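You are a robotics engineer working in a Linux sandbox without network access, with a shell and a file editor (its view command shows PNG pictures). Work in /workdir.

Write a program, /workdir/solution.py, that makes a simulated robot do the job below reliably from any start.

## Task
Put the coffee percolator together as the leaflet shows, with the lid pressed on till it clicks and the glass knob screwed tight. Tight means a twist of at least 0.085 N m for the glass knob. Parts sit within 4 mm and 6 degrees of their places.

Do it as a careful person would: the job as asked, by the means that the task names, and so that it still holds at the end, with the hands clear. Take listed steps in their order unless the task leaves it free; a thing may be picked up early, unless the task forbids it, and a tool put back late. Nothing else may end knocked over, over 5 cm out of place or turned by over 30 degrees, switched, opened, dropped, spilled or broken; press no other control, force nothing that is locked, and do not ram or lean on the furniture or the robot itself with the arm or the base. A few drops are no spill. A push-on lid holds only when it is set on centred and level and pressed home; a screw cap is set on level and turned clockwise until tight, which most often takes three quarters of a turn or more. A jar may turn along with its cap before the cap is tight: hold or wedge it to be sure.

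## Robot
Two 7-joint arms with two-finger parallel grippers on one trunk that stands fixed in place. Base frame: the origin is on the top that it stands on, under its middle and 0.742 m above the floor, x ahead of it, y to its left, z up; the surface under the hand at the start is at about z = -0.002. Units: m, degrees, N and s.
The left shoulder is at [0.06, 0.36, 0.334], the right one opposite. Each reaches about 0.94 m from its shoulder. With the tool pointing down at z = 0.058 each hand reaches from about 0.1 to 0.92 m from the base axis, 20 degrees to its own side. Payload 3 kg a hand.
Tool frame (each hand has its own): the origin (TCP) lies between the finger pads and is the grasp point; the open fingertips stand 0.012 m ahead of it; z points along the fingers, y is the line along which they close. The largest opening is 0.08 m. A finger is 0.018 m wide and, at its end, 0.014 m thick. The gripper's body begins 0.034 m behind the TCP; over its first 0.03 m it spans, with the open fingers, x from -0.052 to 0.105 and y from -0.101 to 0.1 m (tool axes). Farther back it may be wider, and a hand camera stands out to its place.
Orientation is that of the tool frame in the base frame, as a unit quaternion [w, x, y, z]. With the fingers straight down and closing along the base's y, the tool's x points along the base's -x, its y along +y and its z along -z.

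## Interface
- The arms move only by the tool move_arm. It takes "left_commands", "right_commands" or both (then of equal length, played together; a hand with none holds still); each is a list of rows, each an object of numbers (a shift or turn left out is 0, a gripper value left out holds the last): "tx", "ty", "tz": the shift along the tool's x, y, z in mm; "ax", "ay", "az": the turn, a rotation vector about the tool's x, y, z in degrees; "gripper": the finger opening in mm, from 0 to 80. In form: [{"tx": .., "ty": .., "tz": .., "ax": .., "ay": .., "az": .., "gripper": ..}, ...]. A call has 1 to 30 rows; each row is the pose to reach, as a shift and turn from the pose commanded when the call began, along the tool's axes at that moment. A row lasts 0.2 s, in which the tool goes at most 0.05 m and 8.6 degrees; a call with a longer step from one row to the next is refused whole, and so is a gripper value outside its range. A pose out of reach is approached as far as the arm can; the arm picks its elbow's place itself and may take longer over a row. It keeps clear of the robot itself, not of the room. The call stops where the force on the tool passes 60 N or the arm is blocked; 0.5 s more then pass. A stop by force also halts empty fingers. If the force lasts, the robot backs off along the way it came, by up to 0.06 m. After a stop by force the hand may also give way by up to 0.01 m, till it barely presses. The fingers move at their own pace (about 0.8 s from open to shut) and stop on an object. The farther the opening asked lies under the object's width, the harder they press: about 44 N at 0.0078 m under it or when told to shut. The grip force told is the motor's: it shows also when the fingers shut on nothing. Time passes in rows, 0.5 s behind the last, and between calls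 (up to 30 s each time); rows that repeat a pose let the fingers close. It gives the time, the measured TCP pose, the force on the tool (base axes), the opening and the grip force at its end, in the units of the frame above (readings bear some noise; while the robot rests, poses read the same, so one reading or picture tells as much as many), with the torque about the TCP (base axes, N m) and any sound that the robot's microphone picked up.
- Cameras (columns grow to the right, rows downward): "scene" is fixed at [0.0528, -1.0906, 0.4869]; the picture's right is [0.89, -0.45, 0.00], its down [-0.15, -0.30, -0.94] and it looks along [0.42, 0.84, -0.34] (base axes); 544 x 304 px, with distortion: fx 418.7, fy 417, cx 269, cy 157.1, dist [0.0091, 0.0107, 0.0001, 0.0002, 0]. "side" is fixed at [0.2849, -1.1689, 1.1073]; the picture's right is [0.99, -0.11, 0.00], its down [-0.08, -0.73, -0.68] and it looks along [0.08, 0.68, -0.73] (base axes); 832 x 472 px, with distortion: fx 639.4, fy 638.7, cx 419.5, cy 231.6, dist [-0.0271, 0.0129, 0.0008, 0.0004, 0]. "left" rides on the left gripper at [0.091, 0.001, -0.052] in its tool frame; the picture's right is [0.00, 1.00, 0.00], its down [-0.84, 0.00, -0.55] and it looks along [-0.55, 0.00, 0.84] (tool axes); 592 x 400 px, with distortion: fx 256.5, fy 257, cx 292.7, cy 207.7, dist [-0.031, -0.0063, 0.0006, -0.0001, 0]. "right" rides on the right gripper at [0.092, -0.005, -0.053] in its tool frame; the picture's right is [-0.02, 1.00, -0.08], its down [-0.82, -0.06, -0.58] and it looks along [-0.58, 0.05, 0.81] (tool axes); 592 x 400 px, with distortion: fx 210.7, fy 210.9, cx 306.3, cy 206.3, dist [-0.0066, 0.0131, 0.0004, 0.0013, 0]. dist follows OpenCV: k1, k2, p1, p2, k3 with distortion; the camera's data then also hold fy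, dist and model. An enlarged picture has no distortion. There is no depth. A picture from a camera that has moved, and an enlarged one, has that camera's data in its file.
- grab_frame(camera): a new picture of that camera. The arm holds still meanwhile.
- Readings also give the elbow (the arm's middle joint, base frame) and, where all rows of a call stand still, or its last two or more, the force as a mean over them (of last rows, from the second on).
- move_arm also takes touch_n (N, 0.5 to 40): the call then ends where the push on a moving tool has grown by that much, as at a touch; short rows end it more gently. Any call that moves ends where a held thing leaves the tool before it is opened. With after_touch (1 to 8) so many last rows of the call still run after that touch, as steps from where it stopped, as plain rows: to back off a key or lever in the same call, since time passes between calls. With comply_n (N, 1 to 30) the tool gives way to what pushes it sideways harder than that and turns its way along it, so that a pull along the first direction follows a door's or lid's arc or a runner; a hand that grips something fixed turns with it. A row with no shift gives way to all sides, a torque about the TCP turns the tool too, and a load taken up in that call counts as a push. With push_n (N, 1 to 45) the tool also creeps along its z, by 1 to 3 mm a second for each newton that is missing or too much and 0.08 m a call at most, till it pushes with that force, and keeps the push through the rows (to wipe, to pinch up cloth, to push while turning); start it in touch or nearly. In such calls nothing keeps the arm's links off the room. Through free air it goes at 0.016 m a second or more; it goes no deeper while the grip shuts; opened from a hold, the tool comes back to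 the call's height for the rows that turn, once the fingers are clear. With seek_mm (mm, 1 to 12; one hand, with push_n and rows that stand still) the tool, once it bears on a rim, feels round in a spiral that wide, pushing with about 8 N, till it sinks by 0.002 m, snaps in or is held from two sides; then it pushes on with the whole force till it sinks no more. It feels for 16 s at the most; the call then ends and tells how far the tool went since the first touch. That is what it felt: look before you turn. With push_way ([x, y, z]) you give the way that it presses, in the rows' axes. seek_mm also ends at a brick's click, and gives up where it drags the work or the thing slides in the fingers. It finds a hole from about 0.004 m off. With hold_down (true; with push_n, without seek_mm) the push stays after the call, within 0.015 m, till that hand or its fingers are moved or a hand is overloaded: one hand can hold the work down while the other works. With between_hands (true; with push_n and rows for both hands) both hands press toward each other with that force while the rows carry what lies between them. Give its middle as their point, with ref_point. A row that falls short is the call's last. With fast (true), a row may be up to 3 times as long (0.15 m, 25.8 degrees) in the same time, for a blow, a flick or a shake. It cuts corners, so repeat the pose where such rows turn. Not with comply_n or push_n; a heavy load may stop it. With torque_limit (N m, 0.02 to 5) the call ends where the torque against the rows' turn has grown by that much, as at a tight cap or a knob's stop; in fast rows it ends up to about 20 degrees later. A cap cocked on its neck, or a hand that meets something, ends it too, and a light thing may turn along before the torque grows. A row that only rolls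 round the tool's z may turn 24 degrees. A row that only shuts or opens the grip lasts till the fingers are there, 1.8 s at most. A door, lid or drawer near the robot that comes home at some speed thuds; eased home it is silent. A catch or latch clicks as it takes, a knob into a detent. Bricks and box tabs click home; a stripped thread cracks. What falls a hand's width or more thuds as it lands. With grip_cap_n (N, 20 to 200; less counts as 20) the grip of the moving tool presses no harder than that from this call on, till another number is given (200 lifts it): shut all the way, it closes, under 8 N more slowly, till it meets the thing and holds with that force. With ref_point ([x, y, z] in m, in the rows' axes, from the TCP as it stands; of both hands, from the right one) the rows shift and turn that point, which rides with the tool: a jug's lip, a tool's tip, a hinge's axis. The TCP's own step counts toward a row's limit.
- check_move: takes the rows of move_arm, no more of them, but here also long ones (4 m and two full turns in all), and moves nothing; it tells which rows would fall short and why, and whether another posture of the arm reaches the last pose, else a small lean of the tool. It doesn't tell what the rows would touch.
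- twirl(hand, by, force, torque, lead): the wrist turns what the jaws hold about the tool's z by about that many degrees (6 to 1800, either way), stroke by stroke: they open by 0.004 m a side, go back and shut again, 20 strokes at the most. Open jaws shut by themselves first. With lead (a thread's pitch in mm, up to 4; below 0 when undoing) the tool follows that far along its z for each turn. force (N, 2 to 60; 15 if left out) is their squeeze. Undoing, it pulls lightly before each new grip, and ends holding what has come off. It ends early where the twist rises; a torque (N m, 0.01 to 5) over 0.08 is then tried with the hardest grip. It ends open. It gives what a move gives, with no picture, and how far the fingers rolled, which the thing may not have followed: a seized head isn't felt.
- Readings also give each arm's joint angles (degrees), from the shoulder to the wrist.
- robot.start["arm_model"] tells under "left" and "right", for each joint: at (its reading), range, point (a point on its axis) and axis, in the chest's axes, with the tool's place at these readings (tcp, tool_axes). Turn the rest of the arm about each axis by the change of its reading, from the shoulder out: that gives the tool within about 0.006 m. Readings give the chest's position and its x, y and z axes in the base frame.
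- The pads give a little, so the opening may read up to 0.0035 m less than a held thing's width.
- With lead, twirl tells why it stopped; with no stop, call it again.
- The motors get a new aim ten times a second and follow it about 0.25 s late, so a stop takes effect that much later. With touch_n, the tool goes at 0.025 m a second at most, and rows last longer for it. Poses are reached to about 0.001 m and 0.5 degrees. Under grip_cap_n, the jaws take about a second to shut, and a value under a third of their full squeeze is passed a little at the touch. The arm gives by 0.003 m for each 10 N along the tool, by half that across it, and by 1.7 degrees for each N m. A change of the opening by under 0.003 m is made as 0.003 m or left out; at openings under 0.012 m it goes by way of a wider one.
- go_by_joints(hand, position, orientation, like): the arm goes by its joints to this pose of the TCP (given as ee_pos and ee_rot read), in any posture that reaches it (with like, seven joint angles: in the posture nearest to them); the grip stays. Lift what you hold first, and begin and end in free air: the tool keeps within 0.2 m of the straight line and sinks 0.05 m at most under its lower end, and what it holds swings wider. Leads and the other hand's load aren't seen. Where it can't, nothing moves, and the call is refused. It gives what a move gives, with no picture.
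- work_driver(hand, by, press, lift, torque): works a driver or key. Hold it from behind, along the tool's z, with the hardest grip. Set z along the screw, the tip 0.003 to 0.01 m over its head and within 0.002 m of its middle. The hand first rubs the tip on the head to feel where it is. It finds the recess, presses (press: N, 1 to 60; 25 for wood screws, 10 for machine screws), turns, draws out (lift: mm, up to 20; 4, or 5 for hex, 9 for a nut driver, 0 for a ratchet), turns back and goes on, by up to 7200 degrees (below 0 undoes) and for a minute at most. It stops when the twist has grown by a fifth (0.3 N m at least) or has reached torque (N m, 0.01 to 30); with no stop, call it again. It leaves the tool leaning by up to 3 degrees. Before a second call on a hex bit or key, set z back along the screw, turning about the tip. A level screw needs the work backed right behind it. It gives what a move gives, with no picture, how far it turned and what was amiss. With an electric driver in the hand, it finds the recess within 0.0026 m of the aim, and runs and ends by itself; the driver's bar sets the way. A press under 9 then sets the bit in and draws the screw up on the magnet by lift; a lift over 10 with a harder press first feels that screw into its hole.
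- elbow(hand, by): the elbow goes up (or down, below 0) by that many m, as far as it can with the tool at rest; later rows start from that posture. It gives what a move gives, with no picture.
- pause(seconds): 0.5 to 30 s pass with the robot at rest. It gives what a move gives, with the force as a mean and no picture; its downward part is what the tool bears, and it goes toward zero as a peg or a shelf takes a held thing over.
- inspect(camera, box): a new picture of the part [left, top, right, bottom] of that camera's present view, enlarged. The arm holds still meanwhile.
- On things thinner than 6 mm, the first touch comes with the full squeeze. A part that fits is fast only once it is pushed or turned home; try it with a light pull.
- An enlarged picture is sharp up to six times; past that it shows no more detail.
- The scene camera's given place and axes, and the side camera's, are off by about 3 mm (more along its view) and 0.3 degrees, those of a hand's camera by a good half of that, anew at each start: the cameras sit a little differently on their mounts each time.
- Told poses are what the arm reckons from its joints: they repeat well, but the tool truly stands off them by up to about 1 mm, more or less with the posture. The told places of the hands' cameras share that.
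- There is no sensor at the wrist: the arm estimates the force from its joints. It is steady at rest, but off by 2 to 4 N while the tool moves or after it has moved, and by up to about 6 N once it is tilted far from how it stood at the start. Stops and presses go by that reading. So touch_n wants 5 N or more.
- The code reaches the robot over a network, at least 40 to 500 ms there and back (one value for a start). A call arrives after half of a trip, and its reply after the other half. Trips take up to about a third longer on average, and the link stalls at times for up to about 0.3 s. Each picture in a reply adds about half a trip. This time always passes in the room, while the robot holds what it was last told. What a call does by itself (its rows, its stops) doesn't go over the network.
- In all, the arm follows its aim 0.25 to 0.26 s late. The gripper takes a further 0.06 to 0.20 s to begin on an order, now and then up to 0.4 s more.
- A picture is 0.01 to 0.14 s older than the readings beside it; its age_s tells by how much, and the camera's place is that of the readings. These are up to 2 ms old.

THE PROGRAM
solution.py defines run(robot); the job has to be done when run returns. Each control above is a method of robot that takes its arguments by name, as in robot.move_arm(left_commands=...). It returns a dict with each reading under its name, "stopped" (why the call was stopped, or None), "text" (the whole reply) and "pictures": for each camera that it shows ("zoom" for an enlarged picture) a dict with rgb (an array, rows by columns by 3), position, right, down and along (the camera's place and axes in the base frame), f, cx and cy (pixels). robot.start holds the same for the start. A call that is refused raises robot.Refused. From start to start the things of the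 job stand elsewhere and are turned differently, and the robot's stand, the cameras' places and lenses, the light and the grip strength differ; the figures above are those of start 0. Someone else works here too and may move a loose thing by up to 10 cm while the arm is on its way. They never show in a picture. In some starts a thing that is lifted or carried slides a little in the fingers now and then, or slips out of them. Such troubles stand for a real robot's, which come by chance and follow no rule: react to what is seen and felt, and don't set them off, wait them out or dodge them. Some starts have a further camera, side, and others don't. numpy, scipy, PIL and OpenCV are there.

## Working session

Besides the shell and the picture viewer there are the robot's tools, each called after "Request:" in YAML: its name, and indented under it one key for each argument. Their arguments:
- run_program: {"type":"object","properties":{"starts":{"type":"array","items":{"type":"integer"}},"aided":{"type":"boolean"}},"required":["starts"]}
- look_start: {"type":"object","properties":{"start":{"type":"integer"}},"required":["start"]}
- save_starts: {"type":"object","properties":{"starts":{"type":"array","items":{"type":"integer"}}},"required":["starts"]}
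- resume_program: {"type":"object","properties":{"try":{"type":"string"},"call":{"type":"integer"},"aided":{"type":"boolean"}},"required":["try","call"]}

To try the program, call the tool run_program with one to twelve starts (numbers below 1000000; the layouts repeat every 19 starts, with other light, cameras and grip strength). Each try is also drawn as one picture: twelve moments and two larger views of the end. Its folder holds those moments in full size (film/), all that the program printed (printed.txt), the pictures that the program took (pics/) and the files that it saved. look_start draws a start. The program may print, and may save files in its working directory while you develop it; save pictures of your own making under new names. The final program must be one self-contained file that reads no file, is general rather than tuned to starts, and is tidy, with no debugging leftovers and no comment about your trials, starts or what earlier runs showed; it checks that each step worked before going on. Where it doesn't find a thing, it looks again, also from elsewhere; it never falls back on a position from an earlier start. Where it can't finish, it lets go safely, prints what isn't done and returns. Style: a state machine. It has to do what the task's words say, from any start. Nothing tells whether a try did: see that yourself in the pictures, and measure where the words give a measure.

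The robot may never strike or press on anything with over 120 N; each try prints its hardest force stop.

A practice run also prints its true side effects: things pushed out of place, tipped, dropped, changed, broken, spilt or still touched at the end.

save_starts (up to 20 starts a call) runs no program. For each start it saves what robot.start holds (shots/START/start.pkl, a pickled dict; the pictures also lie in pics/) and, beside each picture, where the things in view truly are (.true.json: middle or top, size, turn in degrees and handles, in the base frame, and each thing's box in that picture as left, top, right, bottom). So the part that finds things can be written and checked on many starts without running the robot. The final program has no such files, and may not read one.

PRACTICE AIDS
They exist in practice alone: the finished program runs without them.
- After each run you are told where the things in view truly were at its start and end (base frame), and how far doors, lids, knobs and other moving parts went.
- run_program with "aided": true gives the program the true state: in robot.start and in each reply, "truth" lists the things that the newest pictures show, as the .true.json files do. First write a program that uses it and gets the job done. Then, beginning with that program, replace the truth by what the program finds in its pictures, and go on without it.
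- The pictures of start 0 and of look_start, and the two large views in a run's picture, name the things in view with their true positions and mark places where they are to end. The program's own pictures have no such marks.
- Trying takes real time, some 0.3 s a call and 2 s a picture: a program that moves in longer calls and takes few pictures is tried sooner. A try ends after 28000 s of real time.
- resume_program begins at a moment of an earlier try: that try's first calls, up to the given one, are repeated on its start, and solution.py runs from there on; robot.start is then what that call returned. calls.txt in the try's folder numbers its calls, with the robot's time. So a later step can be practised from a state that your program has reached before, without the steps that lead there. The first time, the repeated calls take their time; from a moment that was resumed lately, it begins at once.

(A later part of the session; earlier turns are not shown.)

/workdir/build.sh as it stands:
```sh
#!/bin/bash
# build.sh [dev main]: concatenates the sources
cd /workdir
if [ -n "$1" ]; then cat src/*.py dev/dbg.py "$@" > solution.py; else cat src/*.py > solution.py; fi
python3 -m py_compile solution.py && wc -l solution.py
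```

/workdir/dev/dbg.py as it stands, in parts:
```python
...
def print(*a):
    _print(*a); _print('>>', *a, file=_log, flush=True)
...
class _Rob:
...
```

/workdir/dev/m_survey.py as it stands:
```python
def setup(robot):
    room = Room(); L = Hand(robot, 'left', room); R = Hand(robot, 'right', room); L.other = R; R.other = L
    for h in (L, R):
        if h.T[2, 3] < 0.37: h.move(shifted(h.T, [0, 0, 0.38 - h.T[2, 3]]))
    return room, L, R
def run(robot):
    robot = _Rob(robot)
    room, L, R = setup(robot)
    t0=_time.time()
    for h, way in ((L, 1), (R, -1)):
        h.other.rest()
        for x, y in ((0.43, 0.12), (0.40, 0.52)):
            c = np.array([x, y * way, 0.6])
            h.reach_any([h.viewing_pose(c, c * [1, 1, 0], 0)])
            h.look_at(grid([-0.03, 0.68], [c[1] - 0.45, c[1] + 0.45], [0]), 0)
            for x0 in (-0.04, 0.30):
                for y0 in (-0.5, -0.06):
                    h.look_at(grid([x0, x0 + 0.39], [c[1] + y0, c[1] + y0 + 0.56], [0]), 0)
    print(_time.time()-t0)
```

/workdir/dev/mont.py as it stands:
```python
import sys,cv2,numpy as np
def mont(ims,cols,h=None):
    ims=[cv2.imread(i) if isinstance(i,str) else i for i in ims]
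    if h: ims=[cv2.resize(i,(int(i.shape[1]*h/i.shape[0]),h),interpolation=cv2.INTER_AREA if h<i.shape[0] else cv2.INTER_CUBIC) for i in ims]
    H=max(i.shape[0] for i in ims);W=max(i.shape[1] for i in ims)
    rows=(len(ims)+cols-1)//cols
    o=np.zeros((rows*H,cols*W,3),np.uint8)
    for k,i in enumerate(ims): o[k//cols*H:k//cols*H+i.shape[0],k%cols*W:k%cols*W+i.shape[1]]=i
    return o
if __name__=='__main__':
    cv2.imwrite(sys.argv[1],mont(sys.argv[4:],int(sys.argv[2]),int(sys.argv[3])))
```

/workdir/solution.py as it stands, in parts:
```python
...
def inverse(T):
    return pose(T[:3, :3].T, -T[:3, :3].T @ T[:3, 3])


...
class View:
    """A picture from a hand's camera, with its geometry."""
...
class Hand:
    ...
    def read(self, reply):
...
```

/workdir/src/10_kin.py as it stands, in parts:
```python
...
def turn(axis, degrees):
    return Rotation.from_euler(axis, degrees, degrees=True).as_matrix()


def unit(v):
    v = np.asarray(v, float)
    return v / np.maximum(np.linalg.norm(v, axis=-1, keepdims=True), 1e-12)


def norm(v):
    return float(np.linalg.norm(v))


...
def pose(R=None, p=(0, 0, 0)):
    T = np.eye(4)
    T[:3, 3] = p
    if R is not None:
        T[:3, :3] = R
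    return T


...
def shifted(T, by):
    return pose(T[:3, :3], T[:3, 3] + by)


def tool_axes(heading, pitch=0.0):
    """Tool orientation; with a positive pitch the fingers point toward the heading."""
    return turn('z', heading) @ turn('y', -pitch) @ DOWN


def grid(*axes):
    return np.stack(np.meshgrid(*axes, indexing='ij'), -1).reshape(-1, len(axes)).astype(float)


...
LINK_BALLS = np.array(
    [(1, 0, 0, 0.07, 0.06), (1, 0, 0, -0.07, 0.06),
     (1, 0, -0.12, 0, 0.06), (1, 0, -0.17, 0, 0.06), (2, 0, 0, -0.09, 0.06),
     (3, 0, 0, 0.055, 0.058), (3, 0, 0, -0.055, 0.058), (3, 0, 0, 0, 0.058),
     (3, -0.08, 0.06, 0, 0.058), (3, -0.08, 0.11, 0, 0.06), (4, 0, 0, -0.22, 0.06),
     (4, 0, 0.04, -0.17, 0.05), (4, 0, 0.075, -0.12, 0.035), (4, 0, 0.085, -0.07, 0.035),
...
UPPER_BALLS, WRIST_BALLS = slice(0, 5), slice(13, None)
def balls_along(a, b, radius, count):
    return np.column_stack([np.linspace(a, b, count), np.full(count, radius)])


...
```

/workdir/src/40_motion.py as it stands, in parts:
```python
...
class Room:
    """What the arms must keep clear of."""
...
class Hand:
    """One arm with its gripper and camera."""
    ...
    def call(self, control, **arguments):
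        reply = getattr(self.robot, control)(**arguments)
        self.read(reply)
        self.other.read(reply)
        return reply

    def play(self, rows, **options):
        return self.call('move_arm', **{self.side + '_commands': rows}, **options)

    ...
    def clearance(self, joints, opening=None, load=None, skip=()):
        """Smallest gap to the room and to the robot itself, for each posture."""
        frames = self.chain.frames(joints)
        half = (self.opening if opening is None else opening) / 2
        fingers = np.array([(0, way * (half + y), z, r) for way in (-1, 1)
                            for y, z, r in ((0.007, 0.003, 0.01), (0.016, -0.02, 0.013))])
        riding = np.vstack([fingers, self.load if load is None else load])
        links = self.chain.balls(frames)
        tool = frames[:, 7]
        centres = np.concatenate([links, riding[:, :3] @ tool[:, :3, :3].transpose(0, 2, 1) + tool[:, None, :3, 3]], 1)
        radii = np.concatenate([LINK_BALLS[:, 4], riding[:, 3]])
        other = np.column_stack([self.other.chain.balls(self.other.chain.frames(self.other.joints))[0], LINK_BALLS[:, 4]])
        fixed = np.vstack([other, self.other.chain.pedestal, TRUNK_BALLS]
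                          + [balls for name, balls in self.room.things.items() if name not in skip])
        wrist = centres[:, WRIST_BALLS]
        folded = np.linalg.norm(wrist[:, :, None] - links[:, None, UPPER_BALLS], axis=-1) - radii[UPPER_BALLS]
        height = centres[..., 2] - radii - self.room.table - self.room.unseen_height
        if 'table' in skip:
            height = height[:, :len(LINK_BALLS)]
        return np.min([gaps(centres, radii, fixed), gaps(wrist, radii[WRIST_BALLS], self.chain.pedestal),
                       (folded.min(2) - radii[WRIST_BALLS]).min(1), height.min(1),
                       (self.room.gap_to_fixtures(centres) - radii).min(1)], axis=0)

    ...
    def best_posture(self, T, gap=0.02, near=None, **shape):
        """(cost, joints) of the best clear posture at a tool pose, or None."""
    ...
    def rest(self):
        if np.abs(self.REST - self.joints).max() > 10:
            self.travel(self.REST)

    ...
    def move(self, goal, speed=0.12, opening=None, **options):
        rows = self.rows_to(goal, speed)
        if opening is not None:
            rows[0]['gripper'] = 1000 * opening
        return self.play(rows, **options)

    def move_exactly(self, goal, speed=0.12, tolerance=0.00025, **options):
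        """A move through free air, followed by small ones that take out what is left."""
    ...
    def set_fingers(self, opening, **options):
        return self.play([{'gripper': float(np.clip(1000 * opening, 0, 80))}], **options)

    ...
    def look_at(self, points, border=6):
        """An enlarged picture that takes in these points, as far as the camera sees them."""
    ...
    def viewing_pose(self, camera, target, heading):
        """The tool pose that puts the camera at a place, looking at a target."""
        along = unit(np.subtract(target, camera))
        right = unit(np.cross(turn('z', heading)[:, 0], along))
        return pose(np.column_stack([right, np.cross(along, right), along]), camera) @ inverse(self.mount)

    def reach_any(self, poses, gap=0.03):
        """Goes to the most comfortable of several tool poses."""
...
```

Request:
run_program:
  starts: [1,6]

```text
start 1: the program crashed; ended at 1 s after 1 calls; force stops 0; side effects: none; picture: runs/005_start1/film.png
truly, at the start (base frame, m): percolator pot middle [0.304, 0.217, 0.058], turned -178.0 degrees; pump stem middle [0.101, 0.533, 0.061], turned -125.0 degrees; brass spring middle [0.369, 0.628, -0.001], turned 169.0 degrees; coffee basket middle [0.139, -0.017, 0.016], turned 70.0 degrees; spreader plate middle [0.595, 0.383, -0.002], turned -155.0 degrees; pot handle middle [0.351, 0.093, 0.04], turned -43.0 degrees; pot lid middle [0.312, 0.536, 0.006], turned 129.0 degrees; glass knob middle [0.467, 0.166, 0.007], turned -70.0 degrees; leaflet middle [0.636, 0.018, 0.126], turned -89.0 degrees
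truly, at the end (base frame, m): percolator pot middle [0.304, 0.217, 0.058], turned -178.0 degrees; pump stem middle [0.101, 0.533, 0.061], turned -125.0 degrees; brass spring middle [0.369, 0.628, -0.001], turned 169.0 degrees; coffee basket middle [0.139, -0.017, 0.016], turned 70.0 degrees; spreader plate middle [0.595, 0.383, -0.002], turned -155.0 degrees; pot handle middle [0.351, 0.093, 0.04], turned -43.0 degrees; pot lid middle [0.312, 0.536, 0.006], turned 129.0 degrees; glass knob middle [0.467, 0.166, 0.007], turned -70.0 degrees; leaflet middle [0.636, 0.018, 0.126], turned -89.0 degrees
Traceback (most recent call last):
  File "solution.py", line 531, in run
    h.other.rest()
    ~~~~~~~~~~~~^^
  File "solution.py", line 409, in rest
    self.travel(self.REST)
    ~~~~~~~~~~~^^^^^^^^^^^
  File "solution.py", line 395, in travel
    for via in self.find_way(goal):
               ~~~~~~~~~~~~~^^^^^^
  File "solution.py", line 374, in find_way
    raise Trouble('no clear way for the %s arm' % self.side)
<run_path>.Trouble: no clear way for the right arm

start 6: the program crashed; ended at 0 s after 0 calls; force stops 0; side effects: none; picture: runs/005_start6/film.png
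truly, at the start (base frame, m): percolator pot middle [0.325, -0.142, 0.062], turned -158.0 degrees; pump stem middle [0.428, 0.178, 0.065], turned -50.0 degrees; brass spring middle [0.119, -0.196, 0.003], turned -22.0 degrees; coffee basket middle [0.309, 0.04, 0.019], turned 62.0 degrees; spreader plate middle [0.439, 0.323, 0.001], turned -30.0 degrees; pot handle middle [0.132, -0.449, 0.043], turned 79.0 degrees; pot lid middle [0.382, -0.33, 0.01], turned 112.0 degrees; glass knob middle [0.354, -0.058, 0.01], turned 137.0 degrees; leaflet middle [0.597, -0.33, 0.135], turned -91.0 degrees; handle block middle [0.25, -0.489, 0.01], turned -125.0 degrees
truly, at the end (base frame, m): percolator pot middle [0.325, -0.142, 0.062], turned -158.0 degrees; pump stem middle [0.428, 0.178, 0.065], turned -50.0 degrees; brass spring middle [0.119, -0.196, 0.003], turned -22.0 degrees; coffee basket middle [0.309, 0.04, 0.019], turned 62.0 degrees; spreader plate middle [0.439, 0.323, 0.001], turned -30.0 degrees; pot handle middle [0.132, -0.449, 0.043], turned 79.0 degrees; pot lid middle [0.382, -0.33, 0.01], turned 112.0 degrees; glass knob middle [0.354, -0.058, 0.01], turned 137.0 degrees; leaflet middle [0.597, -0.33, 0.135], turned -91.0 degrees; handle block middle [0.25, -0.489, 0.01], turned -125.0 degrees
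Traceback (most recent call last):
  File "solution.py", line 531, in run
    h.other.rest()
    ~~~~~~~~~~~~^^
  File "solution.py", line 409, in rest
    self.travel(self.REST)
    ~~~~~~~~~~~^^^^^^^^^^^
  File "solution.py", line 395, in travel
    for via in self.find_way(goal):
               ~~~~~~~~~~~~~^^^^^^
  File "solution.py", line 374, in find_way
    raise Trouble('no clear way for the %s arm' % self.side)
<run_path>.Trouble: no clear way for the right arm
```

```bash
cd /workdir; cat > dev/lib.py <<'E'
import glob,pickle,sys,json,time,re
sys.path.insert(0,'/workdir/dev')
from mont import mont
exec(compile(''.join(open(f).read() for f in sorted(glob.glob('/workdir/src/*.py'))),'/workdir/solution.py','exec'))
np.set_printoptions(precision=4,suppress=True,linewidth=200)
def rundir(n): return sorted(glob.glob(f'/workdir/runs/{int(n):03d}_*'))[0]
class _H: pass
def loadv(run,n):
    d=pickle.load(open(f'{rundir(run)}/v{n:03d}.pkl','rb'))
    h=_H(); h.opening=d['opening']; h.mount=inverse(d['tool'])@d['T']; h.side=d['side']
    v=View(dict(rgb=cv2.imdecode(d['png'],1)[:,:,::-1].copy(),f=d['f'],cx=d['centre'][0],cy=d['centre'][1]),h,d['tool']); v.side=d['side']; v.told=d['told']; v.n=n
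    return v
def bgr(v): return v.rgb[:,:,::-1].copy()
if __name__=='__main__':
    cv2.imwrite('/workdir/pics/a.png',mont([bgr(loadv(sys.argv[1],int(n))) for n in sys.argv[4:]],int(sys.argv[2]),int(sys.argv[3])))
E
ls runs; grep -v view runs/006*/log.txt; python3 dev/lib.py 6 4 270 1 6 11 16 12 13 17 18
```

```text
002_start0
003_start0
004_start0
005_start1
005_start6grep: runs/006*/log.txt: No such file or directory
Traceback (most recent call last):
  File "/workdir/dev/lib.py", line 15, in <module>
    cv2.imwrite('/workdir/pics/a.png',mont([bgr(loadv(sys.argv[1],int(n))) for n in sys.argv[4:]],int(sys.argv[2]),int(sys.argv[3])))
                                                ~~~~~^^^^^^^^^^^^^^^^^^^^
  File "/workdir/dev/lib.py", line 9, in loadv
    d=pickle.load(open(f'{rundir(run)}/v{n:03d}.pkl','rb'))
                          ~~~~~~^^^^^
  File "/workdir/dev/lib.py", line 6, in rundir
    def rundir(n): return sorted(glob.glob(f'/workdir/runs/{int(n):03d}_*'))[0]
                          ~~~~~~~~~~~~~~~~~~~~~~~~~~~~~~~~~~~~~~~~~~~~~~~~~~^^^
IndexError: list index out of range
```

View /workdir/pics/a.png

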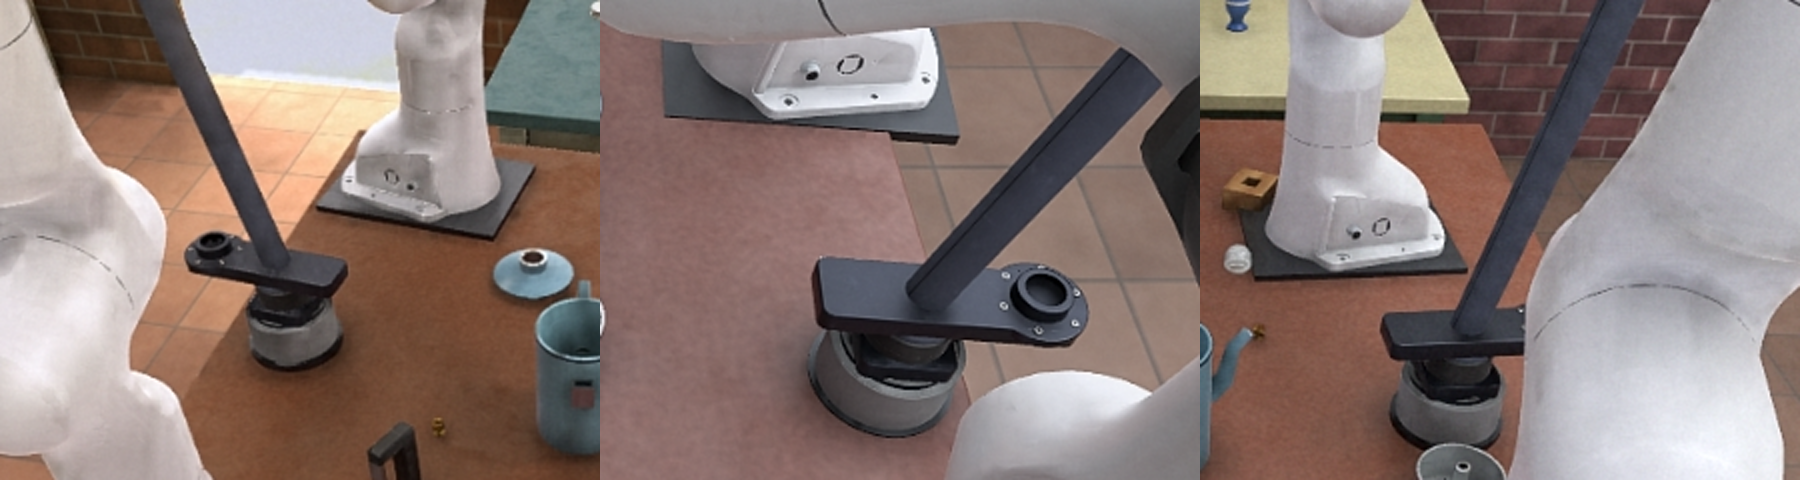

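```bash
cd /workdir; python3 - <<'E'
s=open('src/40_motion.py').read()
s=s.replace("""        if 'table' in skip:
            height = height[:, :len(LINK_BALLS)]
""","""        height = height[:, UPPER_BALLS.stop:len(LINK_BALLS) if 'table' in skip else None]
""")
open('src/40_motion.py','w').write(s)
E
./build.sh dev/m_survey.py
```

```text
538 solution.py
```

Request:
run_program:
  starts: [1,6]
  aided: true

```text
start 1: the program ran to its end; ended at 24 s after 28 calls; force stops 0; side effects: none; picture: runs/006_start1/film.png
truly, at the start (base frame, m): percolator pot middle [0.304, 0.217, 0.058], turned -178.0 degrees; pump stem middle [0.101, 0.533, 0.061], turned -125.0 degrees; brass spring middle [0.369, 0.628, -0.001], turned 169.0 degrees; coffee basket middle [0.139, -0.017, 0.016], turned 70.0 degrees; spreader plate middle [0.595, 0.383, -0.002], turned -155.0 degrees; pot handle middle [0.351, 0.093, 0.04], turned -43.0 degrees; pot lid middle [0.312, 0.536, 0.006], turned 129.0 degrees; glass knob middle [0.467, 0.166, 0.007], turned -70.0 degrees; leaflet middle [0.636, 0.018, 0.126], turned -89.0 degrees
truly, at the end (base frame, m): percolator pot middle [0.304, 0.217, 0.058], turned -178.0 degrees; pump stem middle [0.101, 0.533, 0.061], turned -125.0 degrees; brass spring middle [0.369, 0.628, -0.001], turned 169.0 degrees; coffee basket middle [0.139, -0.017, 0.016], turned 70.0 degrees; spreader plate middle [0.595, 0.383, -0.002], turned -155.0 degrees; pot handle middle [0.351, 0.093, 0.04], turned -43.0 degrees; pot lid middle [0.312, 0.536, 0.006], turned 129.0 degrees; glass knob middle [0.467, 0.166, 0.007], turned -70.0 degrees
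16.425626516342163

start 6: the program ran to its end; ended at 19 s after 26 calls; force stops 0; side effects: none; picture: runs/006_start6/film.png
truly, at the start (base frame, m): percolator pot middle [0.325, -0.142, 0.062], turned -158.0 degrees; pump stem middle [0.428, 0.178, 0.065], turned -50.0 degrees; brass spring middle [0.119, -0.196, 0.003], turned -22.0 degrees; coffee basket middle [0.309, 0.04, 0.019], turned 62.0 degrees; spreader plate middle [0.439, 0.323, 0.001], turned -30.0 degrees; pot handle middle [0.132, -0.449, 0.043], turned 79.0 degrees; pot lid middle [0.382, -0.33, 0.01], turned 112.0 degrees; glass knob middle [0.354, -0.058, 0.01], turned 137.0 degrees; leaflet middle [0.597, -0.33, 0.135], turned -91.0 degrees; handle block middle [0.25, -0.489, 0.01], turned -125.0 degrees
truly, at the end (base frame, m): percolator pot middle [0.325, -0.142, 0.062], turned -158.0 degrees; pump stem middle [0.428, 0.178, 0.065], turned -50.0 degrees; brass spring middle [0.119, -0.196, 0.003], turned -22.0 degrees; coffee basket middle [0.309, 0.04, 0.019], turned 62.0 degrees; spreader plate middle [0.439, 0.323, 0.001], turned -30.0 degrees; pot handle middle [0.132, -0.449, 0.043], turned 78.0 degrees; pot lid middle [0.382, -0.33, 0.01], turned 112.0 degrees; glass knob middle [0.354, -0.058, 0.01], turned 137.0 degrees
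15.762304306030273
```

```bash
cd /workdir; python3 - <<'E'
s=open('dev/lib.py').read()
s=s.replace("""def rundir(n): return sorted(glob.glob(f'/workdir/runs/{int(n):03d}_*'))[0]""","""def rundir(n):
    a=str(n).split('_'); return sorted(glob.glob(f'/workdir/runs/{int(a[0]):03d}_'+('start'+a[1] if len(a)>1 else '*')))[0]""")
open('dev/lib.py','w').write(s)
E
grep -v view runs/006*6/log.txt; python3 dev/lib.py 6_6 4 270 1 6 11 16 12 13 17 18
```

```text
1 go_b r t 2.0 [0.3247, -0.5459, 0.6127] F [0.1, -1.7, 0.6] Mz -0.11 op 0.0799 0.1 q [-33, -35, -1, 110, 0, 104, -34]  dq1.9  
2 go_b l t 4.8 [0.4698, 0.1272, 0.5105] F [-1.3, 2.6, -0.9] Mz 0.21 op 0.0799 0.1 q [8, 8, 16, 80, 12, 124, 32]  dq0.8  
8 go_b l t 8.3 [0.439, 0.5276, 0.5105] F [-0.6, 0.3, -1.6] Mz 0.13 op 0.0799 0.0 q [22, -3, -37, 94, -14, 122, -15]  dq3.5  
14 go_b l t 11.7 [0.3251, 0.5457, 0.6123] F [0.9, -0.8, -2.6] Mz -0.03 op 0.0799 0.0 q [-33, -35, -1, 110, 0, 105, -34]  dq1.7  
15 go_b r t 14.6 [0.4794, -0.1148, 0.5067] F [0.0, -1.5, 0.2] Mz 0.04 op 0.0799 0.0 q [38, 6, -17, 84, 20, 118, 29]  dq2.0  
21 go_b r t 18.3 [0.4502, -0.514, 0.5066] F [0.1, -2.3, 1.1] Mz -0.14 op 0.0799 0.0 q [15, -1, -33, 92, -6, 122, -15]  dq4.8  
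>> 15.762304306030273
```

View /workdir/pics/a.png

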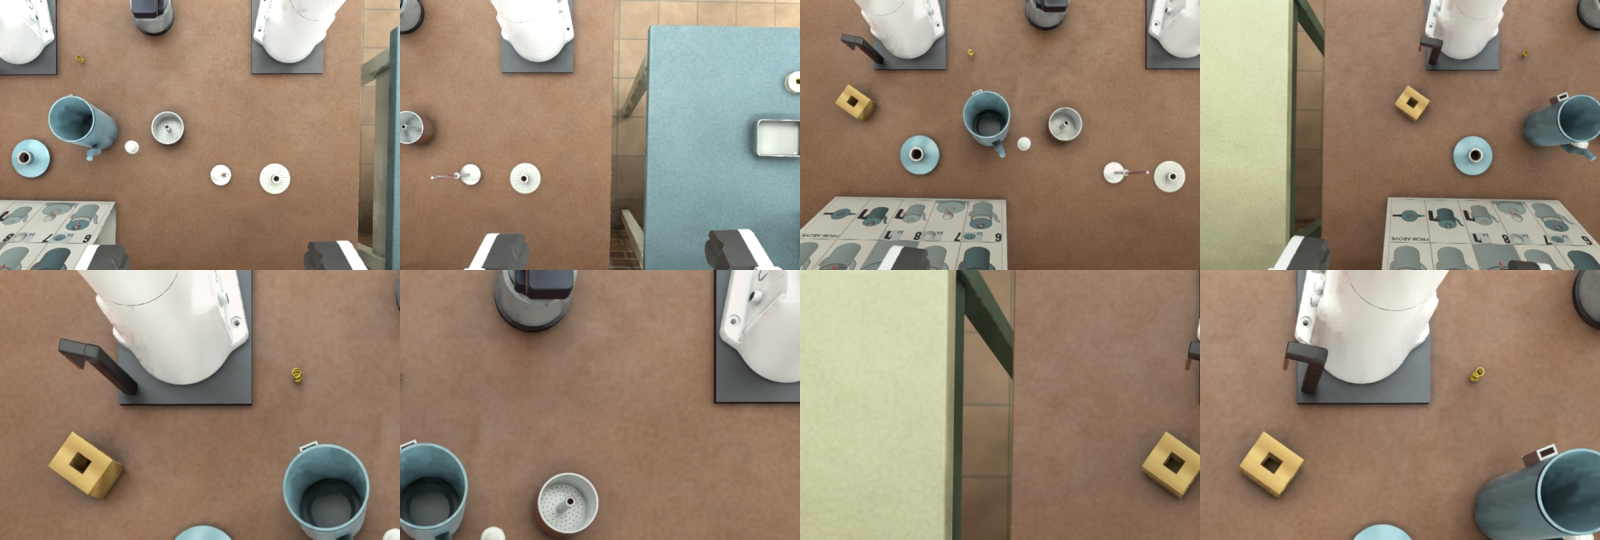

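```bash
cd /workdir; python3 - <<'E'
s=open('src/40_motion.py').read()
s=s.replace("""        right = unit(np.cross(turn('z', heading)[:, 0], along))
        return pose(np.column_stack([right, np.cross(along, right), along]), camera) @ inverse(self.mount)
""","""        down = unit(np.cross(along, turn('z', heading)[:, 1]))
        return pose(np.column_stack([np.cross(down, along), down, along]), camera) @ inverse(self.mount)
""")
open('src/40_motion.py','w').write(s)
E
cat > dev/m_show.py <<'E'
def run(robot):
    robot = _Rob(robot)
    room = Room(); L = Hand(robot, 'left', room); R = Hand(robot, 'right', room); L.other = R; R.other = L
    room.unseen_height=0; room.leaflet=(pose(turn('z',3),(0.574,-0.452,0)),0.413)
    T=dict(robot.truth)
    for n,t in T.items():
        if n!='leaflet': room.things[n]=np.array([[*t['centre'],norm(t['size'])/2]])
    show=np.array([0.45,0.0,0.40])
    for h,way,names in ((L,1,[('pump stem',0.124,.04),('brass spring',0.014,.04),('coffee basket',0.040,0.03),('spreader plate',0.016,.05)]),(R,-1,[('pot lid',0.028,.06),('glass knob',0.022,.06),('pot handle',0.086,.05)])):
        h.rest(); o=h.other; o.rest()
        o.reach_any([o.viewing_pose(show+[0,-0.3*way,-0.025],show-[0,0,0.025],90*way)],gap=0.02)
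        for n,z,op in names:
            p=np.array([*T[n]['centre'][:2],z]); hd=T[n]['yaw'] if n=='pot handle' else -30*way
            G=pose(tool_axes(hd),p)
            h.reach_any([shifted(G,[0,0,0.2])]); h.set_fingers(op)
            h.move_exactly(shifted(G,[0,0,0.08])); h.look_at(T[n]['centre']+grid([-1,1],[-1,1],[-1,1])*T[n]['size']*0.55)
            h.move_exactly(G); h.set_fingers(0,grip_cap_n=25); h.move(shifted(G,[0,0,0.2]))
            h.look_at(T[n]['centre']+grid([-1,1],[-1,1],[-1,1])*T[n]['size']*0.55+[0,0,0.2])
            h.reach_any([pose(tool_axes(-90*way if n!='pot handle' else 0),show)],gap=0.005)
            c=show+[0,0,T[n]['centre'][2]-z]
            o.look_at(c+grid([-1,1],[0],[-1,1])*T[n]['size']*0.55)
            if n=='pot handle':
                h.reach_any([pose(tool_axes(90),show)],gap=0.005); o.look_at(c+grid([-1,1],[0],[-.2,1])*T[n]['size']*0.55)
            elif n in('pump stem',):
                o.look_at(show+grid([-1,1],[0],[-1,1])*0.02)
                h.move(shifted(h.T,[0,0,0.10])); o.look_at(show+grid([-1,1],[0],[-1,1])*0.03-[0,0,0.0])
            elif n!='brass spring':
                h.move(shifted(h.T,[0,0,0.10])); o.look_at(c+grid([-1,1],[-1,1],[-1,1])*T[n]['size']*0.5+[0,0,0.1])
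            h.reach_any([shifted(G,[0,0,0.2])]); h.move(G); h.set_fingers(op); h.move(shifted(G,[0,0,0.2])); h.set_fingers(0.08)
    L.rest(); R.rest()
    ax=np.array([0.261,-0.094,0])+turn('z',-31)[:,0]*0.0135; sk=ax+turn('z',-31)[:,0]*0.054
    R.reach_any([R.viewing_pose(sk+[0,0,0.33],sk,0)],gap=0.01); R.look_at(sk+grid([-.02,.02],[-.02,.02],[0.11])); R.look_at(ax+grid([-.1,.07],[-.05,.05],[0.13]))
    c=sk+turn('z',-31)[:,1]*0.25+[0,0,0.25]
    R.rest()
    L.reach_any([L.viewing_pose(c,sk+[0,0,0.12],-121)],gap=0.0); L.look_at(sk+grid([-.02,.02],[-.02,.02],[0.08,0.13])); L.look_at(ax+grid([-.08,.08],[-.05,.05],[0,0.13]))
    L.reach_any([L.viewing_pose(ax+[0,0.07,0.33],ax,-90)],gap=0.0); L.look_at(ax+grid([-.04,.04],[-.04,.04],[0]))
E
./build.sh dev/m_show.py
```

```text
555 solution.py
```

Request:
run_program:
  starts: [0]
  aided: true

```text
start 0: the program crashed; ended at 56 s after 33 calls; force stops 0; side effects: perc stem is still touched; picture: runs/007_start0/film.png
truly, at the start (base frame, m): percolator pot middle [0.261, -0.094, 0.063], turned -31.0 degrees; pump stem middle [0.452, 0.073, 0.066], turned 156.0 degrees; brass spring middle [0.483, 0.142, 0.006], turned -159.0 degrees; coffee basket middle [0.143, 0.081, 0.022], turned 159.0 degrees; spreader plate middle [0.255, 0.166, 0.005], turned -6.0 degrees; pot handle middle [0.498, -0.338, 0.045], turned -63.0 degrees; pot lid middle [0.466, -0.077, 0.013], turned 147.0 degrees; glass knob middle [0.327, -0.282, 0.014], turned -140.0 degrees; leaflet middle [0.662, -0.454, 0.128], turned -87.0 degrees; handle block middle [0.353, -0.464, 0.014], turned -119.0 degrees
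truly, at the end (base frame, m): percolator pot middle [0.261, -0.094, 0.063], turned -31.0 degrees; pump stem middle [0.453, 0.073, 0.066], turned 158.0 degrees; brass spring middle [0.483, 0.142, 0.006], turned -159.0 degrees; coffee basket middle [0.143, 0.081, 0.022], turned 159.0 degrees; spreader plate middle [0.255, 0.166, 0.005], turned -6.0 degrees; pot handle middle [0.498, -0.338, 0.045], turned -63.0 degrees; pot lid middle [0.466, -0.077, 0.013], turned 147.0 degrees; glass knob middle [0.327, -0.282, 0.014], turned -140.0 degrees
Traceback (most recent call last):
  File "solution.py", line 535, in run
    h.move_exactly(shifted(G,[0,0,0.08])); h.look_at(T[n]['centre']+grid([-1,1],[-1,1],[-1,1])*T[n]['size']*0.55)
    ~~~~~~~~~~~~~~^^^^^^^^^^^^^^^^^^^^^^^
  File "solution.py", line 438, in move_exactly
    raise Trouble('the %s hand fell short of its aim' % self.side)
<run_path>.Trouble: the left hand fell short of its aim
```

```bash
cd /workdir; cut -c1-200 runs/007*/log.txt | head -36; grep grip_cap runs/007*/log.txt | cut -c1-220; grep -c view runs/007*/log.txt
```

```text
1 go_b l t 2.9 [0.3258, 0.5455, 0.6118] F [0.7, 0.9, 1.6] Mz -0.15 op 0.08 0.2 q [-33, -35, -1, 110, 0, 105, -33]  dq1.8  
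2 go_b r t 5.1 [0.3249, -0.5457, 0.6125] F [0.1, -1.4, -0.4] Mz 0.03 op 0.08 0.0 q [-33, -35, -1, 110, 0, 105, -34]  dq1.8  
3 go_b r t 7.9 [0.4483, -0.2036, 0.42] F [-1.0, -1.5, -0.4] Mz 0.09 op 0.08 0.2 q [3, -31, -1, 146, 58, 69, -111]  dq0.2  
4 go_b l t 11.5 [0.4519, 0.073, 0.3239] F [0.0, 2.3, 0.6] Mz 0.07 op 0.08 0.1 q [26, -10, 9, 131, 2, 58, 4]  dq1.4  
5 move l t 12.9 [0.4519, 0.073, 0.3239] F [0.0, 2.3, 0.5] Mz 0.08 op 0.04 0.1 q [26, -10, 9, 131, 2, 58, 4]   
6 move l t 14.8 [0.4526, 0.0735, 0.2042] F [-0.5, 2.1, 1.9] Mz 0.1 op 0.04 0.0 q [26, 0, 9, 138, 0, 40, 6]   
7 move l t 15.8 [0.4523, 0.073, 0.2045] F [1.4, 1.9, -0.2] Mz -0.01 op 0.04 0.1 q [26, 0, 9, 139, 0, 40, 6]   
8 move l t 16.9 [0.4517, 0.0735, 0.2032] F [-0.1, 1.0, 1.2] Mz 0.12 op 0.04 0.1 q [26, 0, 9, 138, 0, 40, 6]   
9 move l t 17.9 [0.4518, 0.0725, 0.2042] F [0.6, 1.2, 0.3] Mz 0.04 op 0.04 0.0 q [26, 0, 9, 139, 0, 40, 6]   
   view 1 left f 538.7
11 move l t 20.1 [0.4522, 0.0733, 0.1237] F [0.5, 0.6, 0.7] Mz -0.02 op 0.04 0.0 q [26, 11, 9, 140, -4, 28, 9]   
12 move l t 21.2 [0.452, 0.0734, 0.1239] F [0.6, 0.9, 0.8] Mz 0.01 op 0.04 0.0 q [26, 11, 9, 140, -4, 28, 9]   
13 move l t 22.3 [0.4511, 0.0724, 0.125] F [0.4, 0.7, -1.0] Mz 0.08 op 0.04 0.0 q [26, 11, 9, 140, -4, 28, 9]   
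14 move l t 23.3 [0.453, 0.0734, 0.1238] F [-0.1, 1.8, 0.0] Mz 0.04 op 0.04 0.1 q [26, 11, 9, 139, -3, 29, 8]   
15 move l t 26.1 [0.4531, 0.0736, 0.1235] F [-0.1, 1.6, 0.2] Mz 0.02 op 0.0074 37.4 q [26, 11, 9, 140, -3, 29, 8]  {'grip_cap_n': 25} 
16 move l t 28.7 [0.4513, 0.0728, 0.3242] F [1.1, 1.0, -0.5] Mz 0.04 op 0.0074 37.6 q [25, -10, 10, 131, 2, 59, 4]   
   view 2 left f 348.5
18 go_b l t 31.6 [0.4498, 0.0004, 0.4007] F [1.6, 2.4, -0.4] Mz 0.07 op 0.0074 37.6 q [43, -5, 0, 114, 0, 70, -47]  dq3.8  
   view 3 right f 717.7
   view 4 right f 1272.4
21 move l t 34.6 [0.4498, 0.0005, 0.4998] F [0.4, 1.9, 0.8] Mz -0.15 op 0.0074 38.2 q [42, -5, 0, 100, 0, 85, -47]   
   view 5 right f 1254.9
23 go_b l t 37.5 [0.4527, 0.0736, 0.3243] F [0.4, -0.4, 1.5] Mz -0.03 op 0.0074 38.0 q [29, -9, 6, 131, 1, 59, 5]  dq0.8  
24 move l t 40.1 [0.4522, 0.0724, 0.124] F [1.0, 1.0, 3.0] Mz 0.22 op 0.0074 37.5 q [28, 11, 7, 140, -2, 28, 8]   
25 move l t 41.6 [0.4518, 0.0726, 0.1237] F [1.8, 0.3, 2.9] Mz 0.13 op 0.0404 0.0 q [28, 11, 7, 140, -2, 28, 8]   
26 move l t 45.0 [0.452, 0.0728, 0.3238] F [0.2, -0.2, -1.3] Mz -0.12 op 0.0404 0.1 q [27, -10, 8, 131, 1, 58, 4]   
27 move l t 46.5 [0.4523, 0.0721, 0.3239] F [-0.3, 1.3, 0.0] Mz 0.17 op 0.08 0.0 q [27, -10, 8, 131, 1, 58, 4]   
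28 go_b l t 48.0 [0.4838, 0.142, 0.2139] F [1.2, 0.4, 1.1] Mz -0.13 op 0.08 0.1 q [23, -2, 3, 140, 0, 41, -3]  dq2.6  
29 move l t 50.6 [0.4836, 0.1417, 0.2139] F [1.2, 0.4, 0.9] Mz -0.13 op 0.04 0.0 q [23, -2, 4, 140, 0, 41, -3]   
30 move l t 52.5 [0.484, 0.141, 0.0986] F [2.4, -0.1, 13.5] Mz 0.27 op 0.04 0.1 q [22, 13, 4, 142, 0, 23, -3]   
31 move l t 53.6 [0.4843, 0.1408, 0.0982] F [1.0, -0.7, 21.6] Mz 0.22 op 0.04 0.1 q [21, 13, 5, 141, 0, 23, -3]   
32 move l t 54.8 [0.4842, 0.1409, 0.0983] F [2.8, -1.4, 28.7] Mz 0.4 op 0.04 0.0 q [21, 13, 5, 142, 0, 23, -3]   
33 move l t 55.9 [0.4847, 0.1405, 0.0989] F [1.7, -3.7, 37.7] Mz 0.12 op 0.04 0.0 q [22, 13, 4, 142, 0, 23, -2]   
15 move l t 26.1 [0.4531, 0.0736, 0.1235] F [-0.1, 1.6, 0.2] Mz 0.02 op 0.0074 37.4 q [26, 11, 9, 140, -3, 29, 8]  {'grip_cap_n': 25} 
5
```

```bash
cd /workdir; python3 - <<'E'
s=open('dev/m_show.py').read()
s=s.replace("hd=T[n]['yaw'] if n=='pot handle' else -30*way","hd={'pot handle':-63,'brass spring':-114,'coffee basket':-110,'glass knob':-19,'pot lid':0}.get(n,-30*way)")
s=s.replace("h.move_exactly","h.move")
s=s.replace("""    show=np""","""    L.reach_any([pose(tool_axes(-30),(0.35,0,0.33))])
    def rec(tag,rows,**k):
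        p=L.T[:3,3].copy()
        o=L.play(rows,**k) if rows else L.call('pause',seconds=1)
        print(tag,np.round(1000*(L.T[:3,3]-p)@L.T[:3,:3],1),'tot',np.round(1000*(L.T[:3,3]-p0)@L.T[:3,:3],1),L.force)
    p0=L.T[:3,3].copy()
    for i in range(2): rec('pause',None)
    for i in range(3): rec('zero',[{}])
    rec('zero8',[{}]*8)
    for i in range(5): rec('x.3',[{'tx':0.3}])
    for i in range(5): rec('-x.3',[{'tx':-0.3}])
    for i in range(4): rec('y.5',[{'ty':0.5}])
    for i in range(4): rec('-y.5',[{'ty':-0.5}]*5)
    for i in range(5): rec('z3',[{'tz':3}])
    for i in range(5): rec('-z3',[{'tz':-3}]*4)
    for i in range(4): rec('z10 touch',[{'tz':5},{'tz':10}],touch_n=8)
    rec('pause',None)
    show=np""")
open('dev/m_show.py','w').write(s)
E
cat > dev/t3.py <<'E'
from lib import *
st=pickle.load(open('/workdir/shots/0/start.pkl','rb'))
class Rb: start=st
room = Room(); L = Hand(Rb, 'left', room); R = Hand(Rb, 'right', room); L.other = R; R.other = L
L.joints=R.joints=L.REST
room.unseen_height=0; room.leaflet=(pose(turn('z',3),(0.574,-0.452,0)),0.413)
room.things['stem']=balls_along((0.452,0.073,0),(0.452,0.073,0.13),0.006,14)
room.things['pot']=np.vstack([balls_along((0.2726,-0.101,0),(0.2726,-0.101,0.11),0.053,6),[[0.2,-0.058,0.12,0.012]]])
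for h,p in((L,(0.483,0.142,0.014)),(L,(0.143,0.081,0.04)),(L,(0.255,0.166,0.016)),(R,(0.466,-0.077,0.028)),(R,(0.327,-0.282,0.022))):
    print(p,[(hd,round(float(h.clearance(b[1],skip=('table',),opening=0.04)[0]),3)) for hd in range(-180,180,15) for b in [h.best_posture(pose(tool_axes(hd),p),0.005,skip=('table',),opening=0.04)] if b])
E
cd dev; python3 t3.py
```

```text
(0.483, 0.142, 0.014) [(-165, 0.015), (-150, 0.022), (-135, 0.015), (-120, 0.011), (-105, 0.012), (-90, 0.016), (-75, 0.024), (-60, 0.013), (15, 0.015), (30, 0.021), (90, 0.006), (105, 0.024), (120, 0.013)]
(0.143, 0.081, 0.04) [(-180, 0.013), (-165, 0.019), (-150, 0.014), (-135, 0.012), (-120, 0.014), (-105, 0.019), (-90, 0.011), (0, 0.013), (90, 0.011)]
(0.255, 0.166, 0.016) [(-180, 0.053), (-165, 0.053), (-150, 0.053), (-135, 0.053), (-120, 0.053), (-105, 0.053), (-90, 0.053), (-75, 0.053), (-60, 0.053), (-45, 0.053), (-30, 0.053), (-15, 0.053), (0, 0.053), (15, 0.053), (30, 0.053), (45, 0.053), (60, 0.053), (75, 0.053), (90, 0.053), (105, 0.053), (120, 0.053), (135, 0.053), (150, 0.053), (165, 0.053)]
(0.466, -0.077, 0.028) [(-180, 0.037), (-165, 0.037), (-150, 0.038), (-135, 0.037), (-120, 0.037), (-105, 0.044), (-90, 0.034), (-75, 0.036), (-60, 0.038), (-45, 0.037), (-30, 0.038), (-15, 0.037), (0, 0.031), (15, 0.031), (30, 0.038), (45, 0.037), (60, 0.037), (75, 0.037), (90, 0.037), (105, 0.037), (120, 0.037), (135, 0.037), (150, 0.038), (165, 0.037)]
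(0.327, -0.282, 0.022) [(-180, 0.035), (-165, 0.03), (-150, 0.033), (-135, 0.045), (-120, 0.053), (-105, 0.047), (-90, 0.031), (-75, 0.025), (-60, 0.029), (-45, 0.042), (-30, 0.052), (-15, 0.048), (0, 0.035), (15, 0.03), (30, 0.033), (45, 0.045), (60, 0.053), (75, 0.052), (90, 0.052), (105, 0.052), (120, 0.059), (135, 0.059), (150, 0.059), (165, 0.048)]
```

```bash
cd /workdir; sed -i "s/'brass spring':-114,'coffee basket':-110/'brass spring':-75,'coffee basket':-105/; s/h.reach_any(\[shifted(G,\[0,0,0.2\])\])/h.reach_any([shifted(G,[0,0,0.2])],gap=0.01)/g" dev/m_show.py; ./build.sh dev/m_show.py
```

```text
572 solution.py
```

Request:
run_program:
  starts: [0]
  aided: true

```text
start 0: the program ran to its end; ended at 321 s after 178 calls; force stops 0; side effects: none; picture: runs/008_start0/film.png
truly, at the start (base frame, m): percolator pot middle [0.261, -0.094, 0.063], turned -31.0 degrees; pump stem middle [0.452, 0.073, 0.066], turned 156.0 degrees; brass spring middle [0.483, 0.142, 0.006], turned -159.0 degrees; coffee basket middle [0.143, 0.081, 0.022], turned 159.0 degrees; spreader plate middle [0.255, 0.166, 0.005], turned -6.0 degrees; pot handle middle [0.498, -0.338, 0.045], turned -63.0 degrees; pot lid middle [0.466, -0.077, 0.013], turned 147.0 degrees; glass knob middle [0.327, -0.282, 0.014], turned -140.0 degrees; leaflet middle [0.662, -0.454, 0.128], turned -87.0 degrees; handle block middle [0.353, -0.464, 0.014], turned -119.0 degrees
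truly, at the end (base frame, m): percolator pot middle [0.261, -0.094, 0.063], turned -31.0 degrees; pump stem middle [0.452, 0.073, 0.066], turned 158.0 degrees; brass spring middle [0.482, 0.142, 0.006], turned -159.0 degrees; coffee basket middle [0.142, 0.081, 0.022], turned 159.0 degrees; spreader plate middle [0.256, 0.166, 0.005], turned -5.0 degrees; pot handle middle [0.499, -0.339, 0.045], turned -63.0 degrees; pot lid middle [0.465, -0.076, 0.013], turned 147.0 degrees; glass knob middle [0.328, -0.283, 0.014], turned -140.0 degrees; handle block middle [0.353, -0.464, 0.014], turned -119.0 degrees
pause [-1.2  0.2  0.3] tot [-1.2  0.2  0.3] [0.2 1.  0.3]
pause [-0.1  0.1  0. ] tot [-1.2  0.3  0.3] [0.3 1.  0.3]
zero [0. 0. 0.] tot [-1.2  0.3  0.3] [0.2 1.  0.3]
zero [ 0.1 -0.1 -0. ] tot [-1.2  0.2  0.3] [0.3 1.  0.3]
zero [0. 0. 0.] tot [-1.2  0.2  0.3] [0.2 1.  0.3]
zero8 [0. 0. 0.] tot [-1.2  0.2  0.3] [0.3 1.  0.2]
x.3 [0. 0. 0.] tot [-1.2  0.2  0.3] [0.2 1.  0.3]
x.3 [0. 0. 0.] tot [-1.2  0.2  0.3] [0.2 1.  0.2]
x.3 [ 1.1 -0.1 -0.1] tot [-0.   0.1  0.2] [1.5 1.9 0.7]
x.3 [-0.1  0.1  0. ] tot [-0.1  0.2  0.2] [1.5 1.9 0.8]
x.3 [0. 0. 0.] tot [-0.1  0.2  0.2] [1.4 1.9 0.8]
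-x.3 [0. 0. 0.] tot [-0.1  0.2  0.2] [1.5 1.8 0.7]
-x.3 [0. 0. 0.] tot [-0.1  0.2  0.2] [1.5 1.8 0.7]
-x.3 [0. 0. 0.] tot [-0.1  0.2  0.2] [1.5 1.8 0.7]
-x.3 [-1.  0. -0.] tot [-1.2  0.2  0.2] [-0.8  1.3  1.1]
-x.3 [-0.   0.  -0.1] tot [-1.2  0.2  0.1] [-0.8  1.3  1.2]
y.5 [0.  1.  0.3] tot [-1.1  1.2  0.4] [0.  0.5 0.5]
y.5 [ 0.1 -0.1 -0. ] tot [-1.   1.2  0.4] [0.  0.5 0.5]
y.5 [ 0.   1.  -0.1] tot [-1.   2.2  0.3] [ 0.3 -0.1  0. ]
y.5 [0. 0. 0.] tot [-1.   2.2  0.3] [ 0.3 -0.1  0. ]
-y.5 [0. 0. 0.] tot [-1.   2.2  0.3] [ 0.3 -0.1  0. ]
-y.5 [ 0.1 -1.1  0.1] tot [-1.   1.1  0.4] [ 0.5 -1.1 -1.1]
-y.5 [-0.   0.  -0.1] tot [-1.   1.1  0.3] [ 0.5 -1.1 -1. ]
-y.5 [-0.1 -1.1  0.4] tot [-1.   0.   0.7] [ 0.1  0.5 -0.2]
z3 [-0.2  0.2  1.9] tot [-1.2  0.2  2.6] [0.3 2.  1.6]
z3 [ 0.1 -0.1  3.4] tot [-1.2  0.2  6. ] [0.4 1.6 2.9]
z3 [-0.3 -0.1  3.5] tot [-1.4  0.1  9.5] [0.7 1.7 0.9]
z3 [ 0.  -0.   2.5] tot [-1.4  0.1 12. ] [-0.8  1.   1.4]
z3 [0.4 0.  3.1] tot [-1.1  0.1 15.1] [0.5 1.2 1.4]
-z3 [-0.1  0.1 -3. ] tot [-1.2  0.2 12.1] [0.4 0.9 0.3]
-z3 [-0.   0.1 -3.1] tot [-1.2  0.3  9. ] [ 0.4 -0.6  1.1]
-z3 [ 0.  -0.1 -2.6] tot [-1.1  0.2  6.4] [0.4 1.1 0.8]
-z3 [-0.   0.1 -2.9] tot [-1.2  0.3  3.5] [ 0.9 -0.1  1. ]
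-z3 [ 0.  -0.1 -3.2] tot [-1.2  0.2  0.3] [ 0.   0.5 -1.7]
z10 touch [-0.3  0.   9.7] tot [-1.5  0.2 10. ] [2.  1.2 1.2]
z10 touch [ 0.1 -0.2 10.5] tot [-1.3  0.  20.5] [0.8 0.9 1.7]
z10 touch [-0.3  0.4  9.6] tot [-1.6  0.4 30.1] [0.6 1.8 2.2]
z10 touch [ 0.4 -0.1 10.4] tot [-1.3  0.3 40.5] [0.5 0.9 1. ]
pause [-0.1  0.1 -0.3] tot [-1.3  0.3 40.2] [0.5 0.9 1.2]
```

```bash
cd /workdir; head -18 runs/008*/printed.txt; grep -E "grip_cap|\['" runs/008*/log.txt | cut -c1-260; grep -c view runs/008*/log.txt
```

```text
pause [-1.2  0.2  0.3] tot [-1.2  0.2  0.3] [0.2 1.  0.3]
pause [-0.1  0.1  0. ] tot [-1.2  0.3  0.3] [0.3 1.  0.3]
zero [0. 0. 0.] tot [-1.2  0.3  0.3] [0.2 1.  0.3]
zero [ 0.1 -0.1 -0. ] tot [-1.2  0.2  0.3] [0.3 1.  0.3]
zero [0. 0. 0.] tot [-1.2  0.2  0.3] [0.2 1.  0.3]
zero8 [0. 0. 0.] tot [-1.2  0.2  0.3] [0.3 1.  0.2]
x.3 [0. 0. 0.] tot [-1.2  0.2  0.3] [0.2 1.  0.3]
x.3 [0. 0. 0.] tot [-1.2  0.2  0.3] [0.2 1.  0.2]
x.3 [ 1.1 -0.1 -0.1] tot [-0.   0.1  0.2] [1.5 1.9 0.7]
x.3 [-0.1  0.1  0. ] tot [-0.1  0.2  0.2] [1.5 1.9 0.8]
x.3 [0. 0. 0.] tot [-0.1  0.2  0.2] [1.4 1.9 0.8]
-x.3 [0. 0. 0.] tot [-0.1  0.2  0.2] [1.5 1.8 0.7]
-x.3 [0. 0. 0.] tot [-0.1  0.2  0.2] [1.5 1.8 0.7]
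-x.3 [0. 0. 0.] tot [-0.1  0.2  0.2] [1.5 1.8 0.7]
-x.3 [-1.  0. -0.] tot [-1.2  0.2  0.2] [-0.8  1.3  1.1]
-x.3 [-0.   0.  -0.1] tot [-1.2  0.2  0.1] [-0.8  1.3  1.2]
y.5 [0.  1.  0.3] tot [-1.1  1.2  0.4] [0.  0.5 0.5]
y.5 [ 0.1 -0.1 -0. ] tot [-1.   1.2  0.4] [0.  0.5 0.5]
49 move l t 75.2 [0.4524, 0.0724, 0.1239] F [-0.1, 1.0, 1.9] Mz -0.01 op 0.0074 38.2 q [27, 11, 8, 140, -3, 29, 8]  {'grip_cap_n': 25} 
67 move l t 106.5 [0.4829, 0.1419, 0.0138] F [1.0, -0.4, 1.8] Mz 0.23 op 0.0121 22.2 q [38, 28, -8, 138, 16, 13, -60]  {'grip_cap_n': 25} 
82 move l t 135.4 [0.143, 0.0807, 0.0392] F [1.5, 0.4, 0.9] Mz -0.02 op 0.0133 26.4 q [-18, -33, 115, 163, 88, 29, -91]  {'grip_cap_n': 25} 
100 move l t 168.2 [0.2543, 0.1654, 0.0161] F [0.2, 0.4, 2.9] Mz -0.03 op 0.0215 25.2 q [-46, -41, 120, 163, 99, 35, -50]  {'grip_cap_n': 25} 
121 move r t 211.1 [0.4666, -0.0774, 0.0282] F [-1.3, -0.5, 0.2] Mz 0.27 op 0.0331 21.7 q [-5, 34, 34, 132, -47, 25, 68]  {'grip_cap_n': 25} 
138 move r t 242.6 [0.3267, -0.2815, 0.022] F [0.3, 1.0, 0.4] Mz 0.19 op 0.0317 21.9 q [-77, -36, 120, 163, 96, 30, -29]  {'grip_cap_n': 25} 
155 move r t 275.1 [0.4981, -0.3374, 0.086] F [-0.7, -1.2, -0.1] Mz 0.15 op 0.019 22.3 q [0, 11, 3, 148, -2, 19, 67]  {'grip_cap_n': 25} 
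33
```

```bash
cd /workdir; python3 dev/lib.py 8 3 0 3 4 5 8 11 12 15 16 19; cp pics/a.png pics/b.png;  python3 dev/lib.py 8 3 0 20 23 27 28 29 30 31 32 33
```

```text
(no output)
```

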